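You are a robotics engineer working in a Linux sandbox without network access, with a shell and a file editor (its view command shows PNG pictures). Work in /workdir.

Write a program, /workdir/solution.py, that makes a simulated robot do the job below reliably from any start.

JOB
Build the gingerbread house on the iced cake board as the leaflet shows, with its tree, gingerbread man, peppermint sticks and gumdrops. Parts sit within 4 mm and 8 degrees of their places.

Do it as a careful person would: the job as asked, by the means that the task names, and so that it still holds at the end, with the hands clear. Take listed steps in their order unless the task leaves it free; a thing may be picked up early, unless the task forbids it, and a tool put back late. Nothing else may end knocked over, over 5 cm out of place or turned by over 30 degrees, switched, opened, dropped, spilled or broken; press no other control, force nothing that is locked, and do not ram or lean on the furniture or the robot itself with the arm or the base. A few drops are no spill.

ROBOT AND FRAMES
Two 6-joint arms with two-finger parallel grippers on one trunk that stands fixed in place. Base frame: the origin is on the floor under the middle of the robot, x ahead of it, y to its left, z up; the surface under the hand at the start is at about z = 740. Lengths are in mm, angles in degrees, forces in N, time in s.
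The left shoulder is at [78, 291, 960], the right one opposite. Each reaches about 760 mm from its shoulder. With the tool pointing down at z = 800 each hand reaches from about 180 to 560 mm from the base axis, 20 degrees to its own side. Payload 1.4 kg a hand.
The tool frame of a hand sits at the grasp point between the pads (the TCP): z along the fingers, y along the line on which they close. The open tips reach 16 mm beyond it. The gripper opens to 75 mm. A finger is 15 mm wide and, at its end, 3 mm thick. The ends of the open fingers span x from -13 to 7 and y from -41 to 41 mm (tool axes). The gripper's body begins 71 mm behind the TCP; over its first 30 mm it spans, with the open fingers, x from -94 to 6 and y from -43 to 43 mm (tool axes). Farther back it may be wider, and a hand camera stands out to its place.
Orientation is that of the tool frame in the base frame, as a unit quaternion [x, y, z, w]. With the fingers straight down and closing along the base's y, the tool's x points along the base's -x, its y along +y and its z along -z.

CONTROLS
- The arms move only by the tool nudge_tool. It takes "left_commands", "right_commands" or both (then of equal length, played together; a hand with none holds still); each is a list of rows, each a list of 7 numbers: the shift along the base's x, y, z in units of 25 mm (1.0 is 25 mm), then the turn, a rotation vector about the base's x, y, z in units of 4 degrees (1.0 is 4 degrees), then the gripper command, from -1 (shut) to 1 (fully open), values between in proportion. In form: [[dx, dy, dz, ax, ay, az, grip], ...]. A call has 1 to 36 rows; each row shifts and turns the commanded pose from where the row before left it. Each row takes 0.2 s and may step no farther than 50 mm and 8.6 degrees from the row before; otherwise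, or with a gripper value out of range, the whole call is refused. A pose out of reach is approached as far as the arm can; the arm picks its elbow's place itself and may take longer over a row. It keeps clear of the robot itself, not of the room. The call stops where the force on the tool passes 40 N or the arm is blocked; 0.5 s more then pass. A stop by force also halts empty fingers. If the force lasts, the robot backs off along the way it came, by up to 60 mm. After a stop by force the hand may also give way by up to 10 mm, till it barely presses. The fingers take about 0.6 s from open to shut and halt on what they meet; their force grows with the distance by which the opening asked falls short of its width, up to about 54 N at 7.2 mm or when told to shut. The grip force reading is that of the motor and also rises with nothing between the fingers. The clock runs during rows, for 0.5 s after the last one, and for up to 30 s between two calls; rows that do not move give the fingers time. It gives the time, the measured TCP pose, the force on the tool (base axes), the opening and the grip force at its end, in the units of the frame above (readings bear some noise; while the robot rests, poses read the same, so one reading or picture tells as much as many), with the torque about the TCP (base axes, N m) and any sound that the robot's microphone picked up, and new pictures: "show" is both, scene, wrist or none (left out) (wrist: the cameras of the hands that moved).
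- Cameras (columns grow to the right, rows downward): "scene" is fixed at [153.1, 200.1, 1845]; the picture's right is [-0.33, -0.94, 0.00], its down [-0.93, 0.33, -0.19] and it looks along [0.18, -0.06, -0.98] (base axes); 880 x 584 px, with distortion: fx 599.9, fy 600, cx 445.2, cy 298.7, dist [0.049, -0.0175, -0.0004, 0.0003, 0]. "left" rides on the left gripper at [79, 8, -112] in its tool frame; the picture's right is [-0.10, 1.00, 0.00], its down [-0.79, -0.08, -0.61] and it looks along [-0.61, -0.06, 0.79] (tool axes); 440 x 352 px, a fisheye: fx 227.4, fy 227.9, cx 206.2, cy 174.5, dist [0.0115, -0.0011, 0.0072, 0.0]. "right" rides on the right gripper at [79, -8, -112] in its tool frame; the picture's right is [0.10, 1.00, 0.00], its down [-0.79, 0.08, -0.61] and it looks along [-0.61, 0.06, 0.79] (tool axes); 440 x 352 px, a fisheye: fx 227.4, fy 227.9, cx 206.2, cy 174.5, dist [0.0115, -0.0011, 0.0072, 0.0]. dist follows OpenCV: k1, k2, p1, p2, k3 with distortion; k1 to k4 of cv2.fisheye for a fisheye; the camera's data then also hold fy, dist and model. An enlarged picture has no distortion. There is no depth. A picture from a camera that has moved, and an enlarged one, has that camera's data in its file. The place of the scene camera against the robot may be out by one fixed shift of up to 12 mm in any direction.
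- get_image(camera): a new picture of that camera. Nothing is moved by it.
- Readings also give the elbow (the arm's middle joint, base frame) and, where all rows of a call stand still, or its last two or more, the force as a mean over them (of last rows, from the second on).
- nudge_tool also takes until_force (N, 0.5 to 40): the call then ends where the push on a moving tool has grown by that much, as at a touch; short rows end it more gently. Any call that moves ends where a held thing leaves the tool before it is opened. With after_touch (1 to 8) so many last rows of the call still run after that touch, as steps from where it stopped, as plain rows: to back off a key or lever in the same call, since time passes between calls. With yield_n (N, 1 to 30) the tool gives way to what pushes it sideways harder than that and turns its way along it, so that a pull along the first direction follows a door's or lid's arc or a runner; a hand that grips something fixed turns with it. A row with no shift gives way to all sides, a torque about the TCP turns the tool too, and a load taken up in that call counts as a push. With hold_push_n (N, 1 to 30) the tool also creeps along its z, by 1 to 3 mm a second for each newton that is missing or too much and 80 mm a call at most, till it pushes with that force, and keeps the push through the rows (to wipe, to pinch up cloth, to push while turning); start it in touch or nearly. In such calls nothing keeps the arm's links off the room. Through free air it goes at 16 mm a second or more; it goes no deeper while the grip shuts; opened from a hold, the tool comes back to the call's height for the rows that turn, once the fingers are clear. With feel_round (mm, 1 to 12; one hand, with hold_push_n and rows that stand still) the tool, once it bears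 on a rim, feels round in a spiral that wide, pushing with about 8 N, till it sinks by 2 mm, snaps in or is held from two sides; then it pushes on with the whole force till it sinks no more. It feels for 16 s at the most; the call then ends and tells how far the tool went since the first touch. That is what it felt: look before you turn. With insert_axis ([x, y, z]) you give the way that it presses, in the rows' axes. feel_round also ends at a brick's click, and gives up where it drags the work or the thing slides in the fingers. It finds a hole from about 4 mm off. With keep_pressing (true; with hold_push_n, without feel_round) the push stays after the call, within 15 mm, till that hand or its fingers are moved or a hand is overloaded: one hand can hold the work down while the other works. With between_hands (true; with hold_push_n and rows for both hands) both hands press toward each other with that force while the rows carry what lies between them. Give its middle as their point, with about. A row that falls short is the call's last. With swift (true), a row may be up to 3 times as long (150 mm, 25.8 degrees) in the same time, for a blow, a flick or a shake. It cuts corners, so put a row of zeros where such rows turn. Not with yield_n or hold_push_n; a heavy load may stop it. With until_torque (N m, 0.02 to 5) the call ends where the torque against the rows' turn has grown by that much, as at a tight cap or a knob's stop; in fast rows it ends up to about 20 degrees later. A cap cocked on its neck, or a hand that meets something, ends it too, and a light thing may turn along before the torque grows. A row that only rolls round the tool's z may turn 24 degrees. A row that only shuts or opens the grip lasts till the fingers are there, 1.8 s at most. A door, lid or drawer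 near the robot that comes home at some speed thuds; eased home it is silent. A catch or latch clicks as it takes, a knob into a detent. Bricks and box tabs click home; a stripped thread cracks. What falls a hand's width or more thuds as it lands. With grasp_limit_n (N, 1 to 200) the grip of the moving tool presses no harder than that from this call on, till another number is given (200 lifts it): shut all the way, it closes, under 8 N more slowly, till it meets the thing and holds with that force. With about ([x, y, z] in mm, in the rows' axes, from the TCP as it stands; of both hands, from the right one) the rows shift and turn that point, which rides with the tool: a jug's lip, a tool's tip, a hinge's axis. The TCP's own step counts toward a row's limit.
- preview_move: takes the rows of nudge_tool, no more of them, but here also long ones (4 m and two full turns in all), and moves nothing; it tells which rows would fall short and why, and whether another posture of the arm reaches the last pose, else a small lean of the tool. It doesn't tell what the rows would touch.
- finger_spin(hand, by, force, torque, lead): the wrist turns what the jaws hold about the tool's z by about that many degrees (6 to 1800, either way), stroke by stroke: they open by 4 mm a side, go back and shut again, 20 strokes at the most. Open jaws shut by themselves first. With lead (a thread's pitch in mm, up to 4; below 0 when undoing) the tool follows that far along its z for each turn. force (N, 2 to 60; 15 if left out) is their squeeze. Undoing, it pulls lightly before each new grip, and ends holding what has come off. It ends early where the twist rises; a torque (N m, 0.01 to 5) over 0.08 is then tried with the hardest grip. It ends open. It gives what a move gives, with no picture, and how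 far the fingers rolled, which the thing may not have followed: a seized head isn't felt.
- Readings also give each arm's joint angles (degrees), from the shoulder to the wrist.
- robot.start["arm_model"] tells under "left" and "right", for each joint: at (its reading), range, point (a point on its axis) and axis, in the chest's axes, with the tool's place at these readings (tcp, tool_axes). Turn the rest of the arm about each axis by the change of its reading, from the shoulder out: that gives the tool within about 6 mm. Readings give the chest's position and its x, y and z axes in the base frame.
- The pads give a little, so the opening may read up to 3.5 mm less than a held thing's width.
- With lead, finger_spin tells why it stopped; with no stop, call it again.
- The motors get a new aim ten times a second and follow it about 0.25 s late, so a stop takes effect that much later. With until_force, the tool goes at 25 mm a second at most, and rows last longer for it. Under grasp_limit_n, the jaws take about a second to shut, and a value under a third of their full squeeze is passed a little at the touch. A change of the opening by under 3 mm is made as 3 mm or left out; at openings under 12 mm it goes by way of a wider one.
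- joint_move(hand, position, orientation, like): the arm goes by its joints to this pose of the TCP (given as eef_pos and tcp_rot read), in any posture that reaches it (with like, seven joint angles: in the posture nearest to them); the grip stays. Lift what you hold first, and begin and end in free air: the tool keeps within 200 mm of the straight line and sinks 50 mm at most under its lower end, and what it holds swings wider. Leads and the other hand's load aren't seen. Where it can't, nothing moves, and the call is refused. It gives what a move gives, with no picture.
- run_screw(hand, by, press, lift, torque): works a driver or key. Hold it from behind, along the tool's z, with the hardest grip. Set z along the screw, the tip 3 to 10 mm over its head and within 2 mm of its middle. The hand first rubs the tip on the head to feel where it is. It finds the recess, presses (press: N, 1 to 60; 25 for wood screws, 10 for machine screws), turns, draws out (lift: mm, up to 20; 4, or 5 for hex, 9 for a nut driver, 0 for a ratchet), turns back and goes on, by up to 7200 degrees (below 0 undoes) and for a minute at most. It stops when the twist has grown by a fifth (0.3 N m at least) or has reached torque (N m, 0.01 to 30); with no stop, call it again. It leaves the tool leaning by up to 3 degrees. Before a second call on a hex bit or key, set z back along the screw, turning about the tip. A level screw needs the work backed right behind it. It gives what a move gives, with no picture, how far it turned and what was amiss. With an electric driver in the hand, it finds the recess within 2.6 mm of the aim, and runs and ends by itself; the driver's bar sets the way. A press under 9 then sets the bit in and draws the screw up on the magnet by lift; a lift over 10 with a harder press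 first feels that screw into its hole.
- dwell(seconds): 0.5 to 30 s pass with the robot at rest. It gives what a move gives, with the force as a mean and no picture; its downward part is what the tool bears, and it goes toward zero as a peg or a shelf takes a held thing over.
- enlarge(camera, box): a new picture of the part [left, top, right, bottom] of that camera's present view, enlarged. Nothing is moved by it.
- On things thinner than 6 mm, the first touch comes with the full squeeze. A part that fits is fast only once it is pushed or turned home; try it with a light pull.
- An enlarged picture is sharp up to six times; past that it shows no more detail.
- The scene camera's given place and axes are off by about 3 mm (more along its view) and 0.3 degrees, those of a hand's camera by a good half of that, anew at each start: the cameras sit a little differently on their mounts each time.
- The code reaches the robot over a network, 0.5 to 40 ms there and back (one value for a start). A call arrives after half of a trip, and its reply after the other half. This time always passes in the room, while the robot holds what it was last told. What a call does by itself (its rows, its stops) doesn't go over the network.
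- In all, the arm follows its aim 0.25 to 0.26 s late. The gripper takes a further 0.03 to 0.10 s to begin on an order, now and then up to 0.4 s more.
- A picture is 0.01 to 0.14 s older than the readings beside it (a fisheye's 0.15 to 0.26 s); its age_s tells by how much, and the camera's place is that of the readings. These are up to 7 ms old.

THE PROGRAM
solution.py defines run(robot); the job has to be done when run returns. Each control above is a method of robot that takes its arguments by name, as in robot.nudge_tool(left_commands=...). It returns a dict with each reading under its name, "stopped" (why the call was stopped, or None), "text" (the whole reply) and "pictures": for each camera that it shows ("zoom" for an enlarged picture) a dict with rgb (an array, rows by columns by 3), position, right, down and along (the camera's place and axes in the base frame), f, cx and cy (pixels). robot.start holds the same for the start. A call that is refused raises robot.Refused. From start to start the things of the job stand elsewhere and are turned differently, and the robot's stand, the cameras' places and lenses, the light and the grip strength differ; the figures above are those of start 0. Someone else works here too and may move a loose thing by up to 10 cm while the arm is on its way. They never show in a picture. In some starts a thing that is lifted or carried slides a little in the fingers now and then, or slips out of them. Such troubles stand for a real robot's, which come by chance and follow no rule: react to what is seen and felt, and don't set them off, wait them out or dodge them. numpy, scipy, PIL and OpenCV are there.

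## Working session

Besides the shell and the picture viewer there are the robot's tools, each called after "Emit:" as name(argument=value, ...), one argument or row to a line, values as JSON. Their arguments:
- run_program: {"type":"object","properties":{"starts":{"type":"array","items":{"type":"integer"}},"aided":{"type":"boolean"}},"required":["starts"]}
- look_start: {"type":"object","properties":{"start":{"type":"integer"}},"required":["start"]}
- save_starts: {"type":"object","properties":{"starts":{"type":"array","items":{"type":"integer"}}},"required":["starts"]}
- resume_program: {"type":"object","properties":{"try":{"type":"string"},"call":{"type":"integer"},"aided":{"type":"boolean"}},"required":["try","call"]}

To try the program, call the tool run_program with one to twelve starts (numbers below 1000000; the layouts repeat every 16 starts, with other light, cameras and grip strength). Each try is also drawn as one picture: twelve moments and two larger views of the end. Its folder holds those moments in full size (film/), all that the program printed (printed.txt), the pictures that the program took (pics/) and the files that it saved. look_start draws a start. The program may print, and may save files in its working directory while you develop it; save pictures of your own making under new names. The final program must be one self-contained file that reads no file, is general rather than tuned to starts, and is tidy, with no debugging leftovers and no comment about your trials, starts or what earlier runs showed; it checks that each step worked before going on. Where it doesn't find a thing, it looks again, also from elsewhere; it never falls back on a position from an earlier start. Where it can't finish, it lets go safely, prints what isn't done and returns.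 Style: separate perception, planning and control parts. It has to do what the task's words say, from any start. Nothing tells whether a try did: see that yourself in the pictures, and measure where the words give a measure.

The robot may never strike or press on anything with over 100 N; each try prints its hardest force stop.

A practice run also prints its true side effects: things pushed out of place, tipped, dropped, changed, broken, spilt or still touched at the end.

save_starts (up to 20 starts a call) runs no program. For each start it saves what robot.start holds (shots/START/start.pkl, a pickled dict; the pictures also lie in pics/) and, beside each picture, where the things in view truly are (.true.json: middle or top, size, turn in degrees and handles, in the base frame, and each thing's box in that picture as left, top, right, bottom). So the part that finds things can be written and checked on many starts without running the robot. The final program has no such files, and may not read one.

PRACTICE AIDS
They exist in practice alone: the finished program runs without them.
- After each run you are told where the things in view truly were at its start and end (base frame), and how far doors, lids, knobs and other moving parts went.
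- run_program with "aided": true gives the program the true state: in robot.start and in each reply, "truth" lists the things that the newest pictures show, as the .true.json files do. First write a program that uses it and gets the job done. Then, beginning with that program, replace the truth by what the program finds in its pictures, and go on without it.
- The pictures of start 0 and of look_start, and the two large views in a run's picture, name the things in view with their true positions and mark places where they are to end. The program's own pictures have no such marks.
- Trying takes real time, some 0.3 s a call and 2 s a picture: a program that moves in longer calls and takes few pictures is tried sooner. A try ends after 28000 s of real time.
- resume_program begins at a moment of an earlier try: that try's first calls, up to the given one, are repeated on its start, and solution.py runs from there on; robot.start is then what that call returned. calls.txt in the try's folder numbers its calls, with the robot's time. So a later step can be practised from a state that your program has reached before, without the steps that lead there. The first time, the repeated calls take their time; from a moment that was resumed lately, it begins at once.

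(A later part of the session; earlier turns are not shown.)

```bash
cd /workdir/runs; for d in 055_start*; do echo == $d; grep " G " $d/log.txt | cut -d' ' -f4- | sed 's/\.\([0-9]\)0/.\1/g' | awk '{k=$1" "$2" "$3" "$4; if(k!=p && $1!="TROUBLE"){printf "\n%s: ",k; p=k}; if($1=="TROUBLE") printf "STOP(%s,%s) ",$2,$3; else printf "%s%s%s ",$5,$6,$7}'; echo; done; grep -v "creep" 053_start107/log.txt | awk '/PLAN upper/{s=1} s' | grep -v "board\|scatt" | head -50 | cut -c1-200
```

```text
== 055_start101
STOP(7.3,26.9) 
0 21.5 10 8.5: 30.2(8.4,4.3,2.9) 30.4(8.0,7.9,2.3) 30.0(8.4,4.3,2.8) 30.4(8.1,7.6,2.3)(8.1,7.7) 30.1(8.4,4.1,2.9) 30.4(8.1,7.8,2.4) 30.1(8.4,4.3,2.8) 30.4(8.1,7.0,2.3)(8.1,7.2) 30.1(8.0,8.7,2.8) 29.8(8.3,5.4,2.9) 30.2(8.5,3.5,2.9) 
0 7.1 10 8.5: 15.5(8.1,6.4,1.3)(8.1,6.8) 15.1(8.4,3.9,1.9) 15.4(8.1,7.6,1.3) STOP(8.5,2.6) 15.5(8.3,5.1,1.3)(8.3,5.8) 15.3(8.4,3.9,1.8) 15.4(8.1,7.3,1.3) 16.1(8.5,2.8,1.3) 15.5(8.3,5.7,1.5)(8.3,5.4) 15.3(8.4,3.7,1.5) 
0 3.5 10 8.5: 12.5(9.0,1.2,1.1) 11.9(8.4,3.6,1.1) 12.5(8.3,2.8,1.8)(8.3,2.7) 12.3(8.7,0.3,1.1) 11.8(8.0,4.4,1.1) 12.0(8.4,2.0,1.1) 12.5(8.8,0.0,1.1)(8.8,0.0) 11.8(8.1,4.1,1.2) 12.0(8.4,1.5,1.1) 12.5(9.0,0.1,1.1) 
0 7.1 20 8.5: 16.0(9.8,0.1,1.3)(9.8,0.0) 15.8(9.7,0.0,1.8) 15.5(9.9,0.0,1.7) 16.0(9.9,0.1,1.3) 16.0(9.8,0.0,1.3)(9.8,0.0) 15.8(9.7,0.1,1.3) 
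1 3.5 10 8.5: 11.8(8.8,8.9,1.1)(8.8,9.4) 11.8(9.0,8.2,1.1) 11.9(9.0,7.5,1.1) 12.0(9.0,6.2,1.1) 12.0(9.1,6.0,1.1)(9.1,5.9) 12.0(9.1,5.7,1.1) 12.0(9.1,5.5,1.1) 12.0(9.2,5.1,1.1) 12.2(9.2,4.8,1.1)(9.2,5.4) 12.2(9.2,4.5,1.1) 12.2(9.2,5.1,1.1) 12.2(9.2,4.7,1.1) STOP(12.3,2.0) 
1 7.1 10 8.5: 15.5(8.8,9.9,1.3) 15.8(9.0,8.2,1.3) 16.0(9.0,7.0,1.5) 16.0(9.0,6.2,1.3)(9.0,6.5) 16.0(9.1,5.7,1.3) 16.1(9.1,5.7,1.3) STOP(7.4,26.7) 15.4(8.1,8.1,1.3)(8.1,8.0) 15.1(8.5,4.2,1.8) 
1 21.5 10 8.5: 29.5(7.8,12.7,2.8) 29.8(8.3,6.5,2.9) 30.2(8.5,3.4,2.8)(8.5,3.2) 29.5(13.6,0.3,2.8) 29.5(8.8,2.6,2.8) 29.8(8.8,2.0,2.1) 29.8(8.4,5.3,2.8)(8.4,5.9) 30.4(8.1,7.9,2.3) 30.1(8.1,8.7,3.1) 30.1(8.5,4.4,2.9) 
1 3.5 20 8.5: 12.5(8.5,1.7,2.0)(8.5,2.7) 12.5(9.0,0.1,1.1) 11.9(8.4,3.4,1.1) 12.5(8.8,0.5,1.1) 11.8(14.8,0.1,1.6)(11.3,0.0) 12.5(8.8,0.6,1.0) 
== 055_start109

0 21.5 10 8.5: 30.7(8.8,8.8,2.3)(8.8,8.5) 29.8(8.9,6.9,2.1) 29.9(9.0,6.4,2.2) 30.0(9.1,5.9,2.3) 30.1(9.2,5.6,2.2)(9.2,5.5) STOP(12.2,3.8) 29.6(8.8,9.7,2.2) 29.8(9.1,6.1,2.1) 30.1(9.1,5.9,2.2)(9.1,5.7) 30.1(7.4,26.0,2.8) STOP(7.6,9.4) STOP(7.4,10.3) 
0 7.1 10 7.4: 14.5(8.0,5.7,1.3)(8.0,5.4) STOP(6.5,32.5) 14.5(6.2,35.3,1.9) 
0 7.1 10 6.2: 13.2(6.5,4.3,2.0) 13.8(5.5,42.2,1.8)(5.3,41.4) STOP(4.4,56.8) 
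0 7.1 10 5.3: 12.4(4.3,48.7,1.6) 
0 7.1 10 4.3: 11.0(6.1,0.1,1.4) 11.0(5.0,10.7,1.8)(5.0,10.7) 11.0(6.0,0.1,1.3) STOP(4.0,56.3) STOP(3.8,56.8) 
0 3.5 10 4.3: 7.4(5.0,4.2,1.2)(5.0,3.9) STOP(3.7,56.3) 7.3(4.8,4.9,1.2) STOP(3.6,56.0) 7.2(4.8,4.3,1.1)(4.8,3.9) 7.4(4.8,4.7,1.1) 7.6(4.8,3.9,1.1) 7.6(4.8,3.7,1.2) 
0 7.1 20 4.3: 11.8(4.6,5.5,1.8)(4.7,5.8) 11.8(4.6,5.5,1.8) STOP(4.3,4.2) 11.5(4.8,4.1,1.6) 11.8(4.4,5.1,1.9)(4.7,6.2) 11.8(4.2,3.6,1.9) STOP(7.4,27.9) 
1 3.5 10 8.5: 11.5(8.4,6.8,1.1) 12.4(9.0,1.3,1.2) 12.0(8.6,4.0,1.1) 11.8(8.4,6.5,1.1)(8.4,6.6) 12.4(8.6,1.7,1.7) 11.8(8.3,5.6,1.1) 12.4(8.8,1.5,1.1) 11.8(8.4,4.3,1.1)(8.4,4.2) 12.4(8.9,0.5,1.1) 11.9(8.5,3.7,1.2) 12.5(8.9,0.2,1.1) 
1 7.1 10 8.5: 15.8(9.8,0.0,1.3)(9.8,0.1) 15.8(13.1,0.1,2.0) 15.1(8.6,2.0,1.3) 15.6(9.4,0.0,1.3) 15.4(8.6,2.4,1.8)(8.6,2.7) 15.6(8.3,5.6,1.3) 15.4(8.6,2.5,1.8) 15.6(9.2,0.0,1.3) 15.2(8.6,1.5,1.1)(8.6,0.9) 15.7(8.6,1.0,1.5) 
1 21.5 10 8.5: 29.8(8.4,5.2,2.2) 30.4(8.8,0.5,2.3) 29.8(8.4,4.9,2.2)(8.4,4.3) 30.4(8.9,0.4,2.2) 29.9(8.5,3.2,2.3) 30.5(8.2,7.2,2.4) 30.2(8.6,2.5,2.9)(8.6,2.3) 29.6(8.2,6.2,2.1) 30.2(8.6,1.3,2.2) 29.8(13.4,0.1,2.8) 
1 3.5 20 8.5: 12.5(9.0,0.1,1.1)(9.0,0.1) 12.0(8.5,2.8,1.1) 11.5(10.2,0.1,1.7) 12.2(8.6,1.3,1.2) 11.8(10.0,0.0,1.1)(10.0,0.1) 12.0(8.5,3.0,1.1) 
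== 055_start97

0 21.5 10 8.5: 29.9(8.8,7.0,2.2)(8.8,7.6) 29.9(9.0,6.5,2.8) 29.9(9.0,5.3,2.2) 29.9(9.0,6.7,2.1) 29.9(9.0,6.4,2.2)(9.0,6.2) 29.9(9.0,6.0,2.3) STOP(7.0,25.2) 29.9(9.0,0.0,2.8) 30.1(8.4,1.3,2.2)(8.4,0.9) 30.4(8.8,0.0,2.3) 29.7(8.8,0.1,2.9) 29.7(8.1,3.5,2.2) 
0 7.1 10 8.5: 15.2(9.2,0.0,1.9)(9.2,0.0) 15.4(8.8,0.1,1.3) 15.6(7.9,4.6,1.3) 16.1(8.4,2.2,1.3) 15.4(8.1,3.1,1.8)(8.1,2.7) 15.2(8.4,1.4,1.3) 15.4(7.9,6.2,1.1) 15.8(9.9,0.0,1.3) 15.8(9.5,0.1,1.3)(9.5,0.2) 15.4(8.8,0.1,1.1) 
0 3.5 10 8.5: 11.7(8.1,3.7,1.1) 12.1(8.4,1.3,1.1) 12.3(8.8,0.0,1.2)(8.8,0.0) 11.7(8.1,3.7,1.1) 12.1(8.4,1.9,1.1) 12.3(8.8,0.0,1.2) 11.9(8.1,4.0,1.1)(8.1,3.8) 12.1(8.4,1.4,1.1) 12.3(8.8,0.1,1.1) 11.9(8.1,3.4,1.1) 
0 7.1 20 8.5: 15.2(8.4,0.7,1.1)(8.4,0.7) 15.4(8.8,0.0,1.4) 15.6(9.5,0.1,1.3) 15.4(8.8,0.0,1.1) 15.8(9.9,0.0,1.3)(9.9,0.0) 15.8(9.7,0.1,1.3) 
1 3.5 10 8.5: 11.7(8.8,9.5,1.1)(8.8,10.2) 11.9(9.0,7.9,1.1) 12.1(9.0,6.9,1.1) 12.1(9.2,5.8,1.1) 12.1(9.2,5.2,1.2)(9.2,5.4) 12.3(9.2,4.6,1.2) STOP(7.3,26.2) 12.3(8.8,1.4,1.1) 11.9(8.4,4.4,1.1)(8.4,4.1) 12.3(8.8,0.8,1.1) 11.9(8.6,3.3,1.1) 12.5(8.1,2.1,1.6) 
1 7.1 10 8.5: 15.2(8.1,3.9,1.8)(8.1,4.0) 15.2(9.5,0.0,1.6) 15.4(8.1,3.5,1.8) 15.2(8.6,1.3,1.3) 15.4(7.9,6.5,1.4)(7.9,5.7) 15.8(9.7,0.0,1.4) 15.6(8.1,3.9,1.3) 15.2(8.4,1.0,1.1) 15.4(7.9,6.5,1.3)(7.9,7.2) 15.8(8.8,0.1,1.7) 
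1 21.5 10 8.5: 29.7(9.2,0.1,2.8) 30.1(8.6,0.7,2.1) 29.5(13.4,2.4,2.8)(13.4,0.1) 29.7(13.4,0.1,2.8) 29.7(9.2,0.1,2.9) 30.1(8.6,1.5,2.1) 30.6(7.9,6.1,2.3)(7.9,6.6) 29.9(8.4,2.5,2.1) 30.4(8.4,3.1,3.1) 30.4(8.6,0.7,2.1) 
1 3.5 20 8.5: 11.4(9.2,0.0,1.8)(9.2,0.0) 12.3(8.6,0.4,1.1) 11.7(11.7,0.0,1.7) 11.7(11.7,0.1,1.7) 11.7(11.7,0.0,1.7)(9.7,0.1) 11.7(14.5,0.5,1.9) 
== 055_start98
STOP(7.7,26.6) 
0 21.5 10 8.5: 29.8(13.4,2.0,2.8) 29.6(13.6,0.1,2.9) 29.6(8.5,7.1,2.1) 30.4(8.3,8.2,2.3)(8.3,8.3) 30.4(9.4,0.1,2.3) 30.4(8.3,9.6,2.4) 30.3(7.1,31.7,2.1) STOP(6.6,36.6) 
0 21.5 10 7.1: 28.6(7.5,6.7,2.6) 28.6(7.5,7.2,2.9) 28.6(7.5,7.2,2.6) 
0 7.1 10 7.1: 14.5(7.7,4.6,1.3)(7.7,4.6) 13.8(7.7,3.8,1.6) 13.8(7.3,10.3,1.4) 14.3(6.5,37.7,1.9) STOP(11.1,0.1) 
0 7.1 10 6.5: 13.9(5.8,42.7,1.9) 
0 7.1 10 5.8: 12.8(6.1,18.0,1.4) STOP(4.8,59.0) 12.8(6.5,0.1,1.9)(6.5,0.1) 12.6(6.5,0.0,1.4) 
0 3.5 10 5.8: 8.7(6.0,1.5,1.1) 10.0(5.4,8.7,1.3) 9.0(6.5,0.1,1.2)(6.5,0.1) 8.8(6.1,0.8,1.1) 10.0(5.4,7.5,1.3) 9.2(6.5,0.0,1.1) 8.7(6.5,0.2,1.1)(6.5,0.1) 9.0(6.5,0.1,1.1) 9.0(6.6,0.1,1.1) 9.2(6.5,0.1,1.2) 
0 7.1 20 5.8: 12.6(11.1,0.0,1.8)(6.1,0.4) 13.1(5.6,6.9,1.3) 12.6(5.8,3.1,1.6) 12.8(6.6,0.0,1.9) 12.8(11.1,0.0,1.9)(6.1,1.3) 13.1(5.8,4.9,1.3) 
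1 3.5 10 8.5: 11.7(9.0,9.1,1.2)(9.0,9.3) 12.1(9.2,6.8,1.1) 12.2(9.4,5.3,1.1) STOP(11.7,0.1) 11.7(8.3,4.5,1.2)(8.3,5.3) 12.4(8.8,0.9,1.2) 11.9(8.5,4.1,1.1) 12.6(8.3,2.7,1.7) 12.2(8.7,0.0,1.2)(8.7,0.0) 11.7(8.2,4.1,1.2) 12.1(8.3,1.8,1.1) 12.4(8.8,0.0,1.1) 
1 7.1 10 8.5: 16.0(9.9,0.0,1.4)(9.9,0.1) 15.8(8.2,3.4,1.6) 15.1(8.7,0.8,1.3) 15.6(9.2,0.1,1.3) 15.1(8.2,3.5,1.8)(8.2,3.7) 15.1(8.7,0.2,1.3) 15.6(9.2,0.1,1.3) 15.1(8.5,0.7,1.1) 15.5(8.0,5.6,1.4)(8.0,6.3) 16.0(8.3,2.1,1.3) 
1 21.5 10 8.5: 30.4(8.8,0.0,2.1) 29.8(8.2,4.0,2.1) 30.3(8.2,4.0,2.8)(8.2,4.3) 30.3(8.5,0.0,2.1) 29.6(8.0,5.7,2.1) 29.9(8.3,2.4,2.1) 30.4(8.8,0.0,2.1)(8.8,0.1) 29.8(9.4,0.1,3.0) 30.4(8.8,0.1,2.3) 29.8(8.2,3.5,2.2) 
1 3.5 20 8.5: 12.2(8.7,0.2,1.1)(8.7,0.4) 11.6(9.9,0.1,1.6) 11.9(8.3,3.0,1.1) 12.2(8.7,0.3,1.2) 11.6(9.9,0.0,1.2)(9.9,0.1) 11.9(8.3,3.2,1.1) 
[1163 1528s] PLAN upper tree half left 1.90 0 20.00 [0.0 0.0 -1.0 18.0 0.0 48.0] 
[1163 1528s]   no route right (26,0.60)
[1163 1528s]   no route right (22,0.25)
[1166 1542s]   look upper tree half (183,0.91) (60,0.95) hand [0.1 -0.1 -3.4] thing [1.4 1.2 -0.0] 0.10
[1168 1545s]   look upper tree half (164,0.82) (56,0.77) hand [0.0 0.1 -3.6] thing [0.1 -0.4 -0.0] 0.00
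[1168 1545s]   room 12.05
[1170 1548s]   look upper tree half (174,0.81) (66,0.77) hand [0.5 -0.0 -0.4] thing [0.4 0.0 -0.0] 0.00
[1170 1548s]   hover 10.00 [0.9 -0.3 -1.0] [-0.0 -0.3 0.2]
[1175 1551s]   look upper tree half (178,0.81) (70,0.76) hand [-0.3 -0.1 -0.3] thing [-0.1 0.0 -0.0] 0.00
[1175 1551s]   down [-0.2 0.0 0.3] 26.30 0.10
[1176 1553s]   gripped 5.50 7.30
[1180 1557s]   lifted 5.50 7.60
[1181 1557s]   in hand (72,0.73) [-0.7 0.1 0.5 -0.0 0.7 -0.0]
[1185 1568s]   room 54.30
[1188 1573s]   hover 93.00 [95.1 95.1 95.2 95.3] off [0.8 0.3] place [0.9 -0.2 95.2 0.5 -0.1 0.3] TRUE ([1.6 -0.7 0.0],0,0) astray ([1.7 -0.3])
[1193 1576s]   moved 86.50 True [87.9 87.9 88.1 88.2] off [0.7 0.3] place [1.2 -0.3 88.0 0.6 -0.2 0.3] TRUE ([1.6 -0.7 0.0],0,0) astray ([1.9 -0.4])
[1199 1580s]   moved 77 True [76.9 76.9 77.4 77.5] off [0.1 0.2] place [2.0 -0.4 77.2 0.8 -0.5 0.2] TRUE ([1.6 -0.7 0.0],0,0) astray ([2.0 -0.5])
[1209 1587s]   moved 52.70 True [53.1 53.2 53.5 53.6] off [1.2 1.2] place [0.9 0.5 53.3 1.0 -0.4 0.2] TRUE ([1.6 -0.7 0.0],0,0) astray ([2.2 -0.6])
[1214 1590s]   moved 45.20 True [44.9 45.0 45.5 45.6] off [0.4 1.1] place [1.7 0.4 45.2 1.3 -0.6 0.1] TRUE ([1.6 -0.7 0.0],0,0) astray ([2.1 -0.6])
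[1220 1593s]   moved 35.70 True [40.1 40.4 37.7 38.0] off [1.1 2.2] place [3.3 1.4 39.0 2.6 2.2 -0.2] TRUE ([2.6 -0.7 -2.0],0,2) astray ([2.2 -0.7])
[1224 1596s]   moved 33.70 True [37.9 38.2 33.6 33.9] off [2.8 3.1] place [5.0 2.1 35.9 2.9 4.1 -0.6] TRUE ([3.6 -0.7 -2.0],0,4) astray ([2.3 -0.8])
[1224 1596s]   JAM [0.0 0.0] [37.9 38.2 33.6 33.9]
[1234 1608s]   risen [62.4 62.7 54.3 54.6] off [1.1 0.6] place [2.7 -0.2 58.5 2.7 7.6 -0.3] TRUE ([0.6 -0.6 0.0],-1,2) astray ([1.9 -0.7])
[1239 1611s]   moved 52.70 True [55.7 55.8 50.6 50.7] off [2.5 0.6] place [-0.4 -1.4 53.2 1.2 4.8 -0.3] TRUE ([-0.4 -0.6 0.0],0,0) astray ([1.9 -0.9])
[1245 1615s]   moved 45.20 True [47.4 47.5 44.1 44.3] off [0.3 0.4] place [2.2 -1.2 45.8 1.2 3.0 -0.5] TRUE ([0.6 -0.6 0.0],0,2) astray ([2.0 -1.1])
[1250 1618s]   moved 35.70 True [40.3 40.4 35.3 35.5] off [0.8 2.4] place [1.4 0.8 37.9 1.5 4.6 -0.7] TRUE ([1.6 -0.7 -2.0],0,5) astray ([2.1 -1.3])
[1250 1618s]   JAM [0.0 0.0] [40.3 40.4 35.3 35.5]
[1260 1625s]   risen [64.9 65.1 56.3 56.4] off [2.1 1.5] place [0.4 -0.1 60.7 1.4 8.1 -0.4] TRUE ([-0.3 1.4 8.0],20,8) astray ([2.2 -1.4])
[1265 1629s]   moved 52.70 True [57.5 57.7 50.4 50.5] off [0.4 1.4] place [3.2 -2.5 54.0 1.5 6.7 -0.9] TRUE ([2.7 1.3 8.0],17,11) astray ([2.1 -1.5])
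[1271 1633s]   moved 45.20 True [49.2 49.5 42.8 43.1] off [0.7 0.7] place [3.8 -0.9 46.1 2.9 6.0 -0.5] TRUE ([2.7 0.3 6.0],16,12) astray ([2.1 -1.5])
[1278 1637s]   moved 35.70 True [37.3 37.5 34.2 34.4] off [11.4 4.3] place [14.8 -5.7 35.8 1.5 2.9 -0.5] TRUE ([6.6 -2.8 3.0],10,18) astray ([2.2 -1.7])
[1281 1644s]   moved 33.70 True [34.1 34.2 31.6 31.8] off [12.9 4.0] place [16.3 -5.6 32.9 1.5 2.3 -0.2] TRUE ([7.6 -2.9 2.0],5,18) astray ([2.2 -1.7])
[1290 1657s]   moved -1.00 False [22.1 22.2 19.4 19.5] off [0.9 3.6] place [4.0 -5.1 20.8 1.4 2.5 -0.5] TRUE ([2.6 -2.7 -4.0],1,7) astray ([2.4 -2.0])
[1300 1670s]   moved -1.00 True [2.6 2.8 1.4 1.6] off [0.7 1.4] place [0.8 -1.4 2.1 2.1 1.1 -0.4] TRUE ([-1.3 0.4 -1.0],0,0) astray ([2.4 -2.3])
[1310 1684s]   SET upper tree half [0.9 -0.9 1.7 -3.4 -2.1 -0.1] (27,0.27) TRUE ([-20.2 5.1 -2.0],-1,32)
[1312 1684s]   SET upper tree half [0.4 1.2 2.6 32.3 1.0 -0.4] (6,0.09) TRUE ([-19.2 5.1 -2.0],-1,31)
[1314 1684s]   SET upper tree half [1.1 -0.8 2.3 -34.9 0.5 1.1] (17,0.15) TRUE ([-19.2 5.1 -2.0],-1,31)
[1317 1706s]   SET upper tree half [0.3 -0.6 1.9 -2.5 -2.1 -0.6] (19,0.21) TRUE ([-19.2 4.1 -2.0],-1,31)
[1319 1706s]   SET upper tree half [0.1 0.8 2.5 32.5 1.0 0.3] (15,0.18) TRUE ([-19.2 4.1 -2.0],0,31)
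[1321 1706s]   SET upper tree half [-0.7 -0.7 2.3 -33.9 -0.4 1.2] (16,0.13) TRUE ([-19.2 4.1 -2.0],0,31)
[1324 1725s]   SET upper tree half [1.0 -0.7 1.9 -2.0 -2.0 -0.8] (23,0.29) TRUE ([-19.2 4.1 -2.0],0,31)
[1326 1725s]   SET upper tree half [-0.2 0.0 2.0 33.2 -1.0 0.5] (13,0.17) TRUE ([-19.2 4.1 -2.0],0,31)
[1328 1725s]   SET upper tree half [3.1 -3.5 3.6 -31.4 2.7 2.2] (11,0.12) TRUE ([-19.2 4.1 -2.0],0,31)
[1331 1746s]   SET upper tree half [0.9 -1.0 1.8 -2.4 -1.8 -0.6] (21,0.22) TRUE ([-19.2 4.1 -2.0],0,31)
[1333 1746s]   SET upper tree half [0.8 0.5 2.4 32.9 1.7 0.7] (15,0.16) TRUE ([-19.2 4.1 -2.0],0,31)
[1335 1746s]   SET upper tree half [1.3 -0.9 2.5 -33.7 1.4 1.0] (26,0.22) TRUE ([-19.2 4.1 -2.0],-1,31)
[1336 1767s] TROUBLE Fallen lost sight of the upper tree half
[1339 1772s] GIVEN UP the upper tree half has fallen flat
[1340 1773s] STATE 1340 cpu 551.14
[1340 1773s] PLAN yellow gumdrop right 5.90 0 20.00 [0.6 0.4 -0.7 -4.3 -2.5 18.4] 
```

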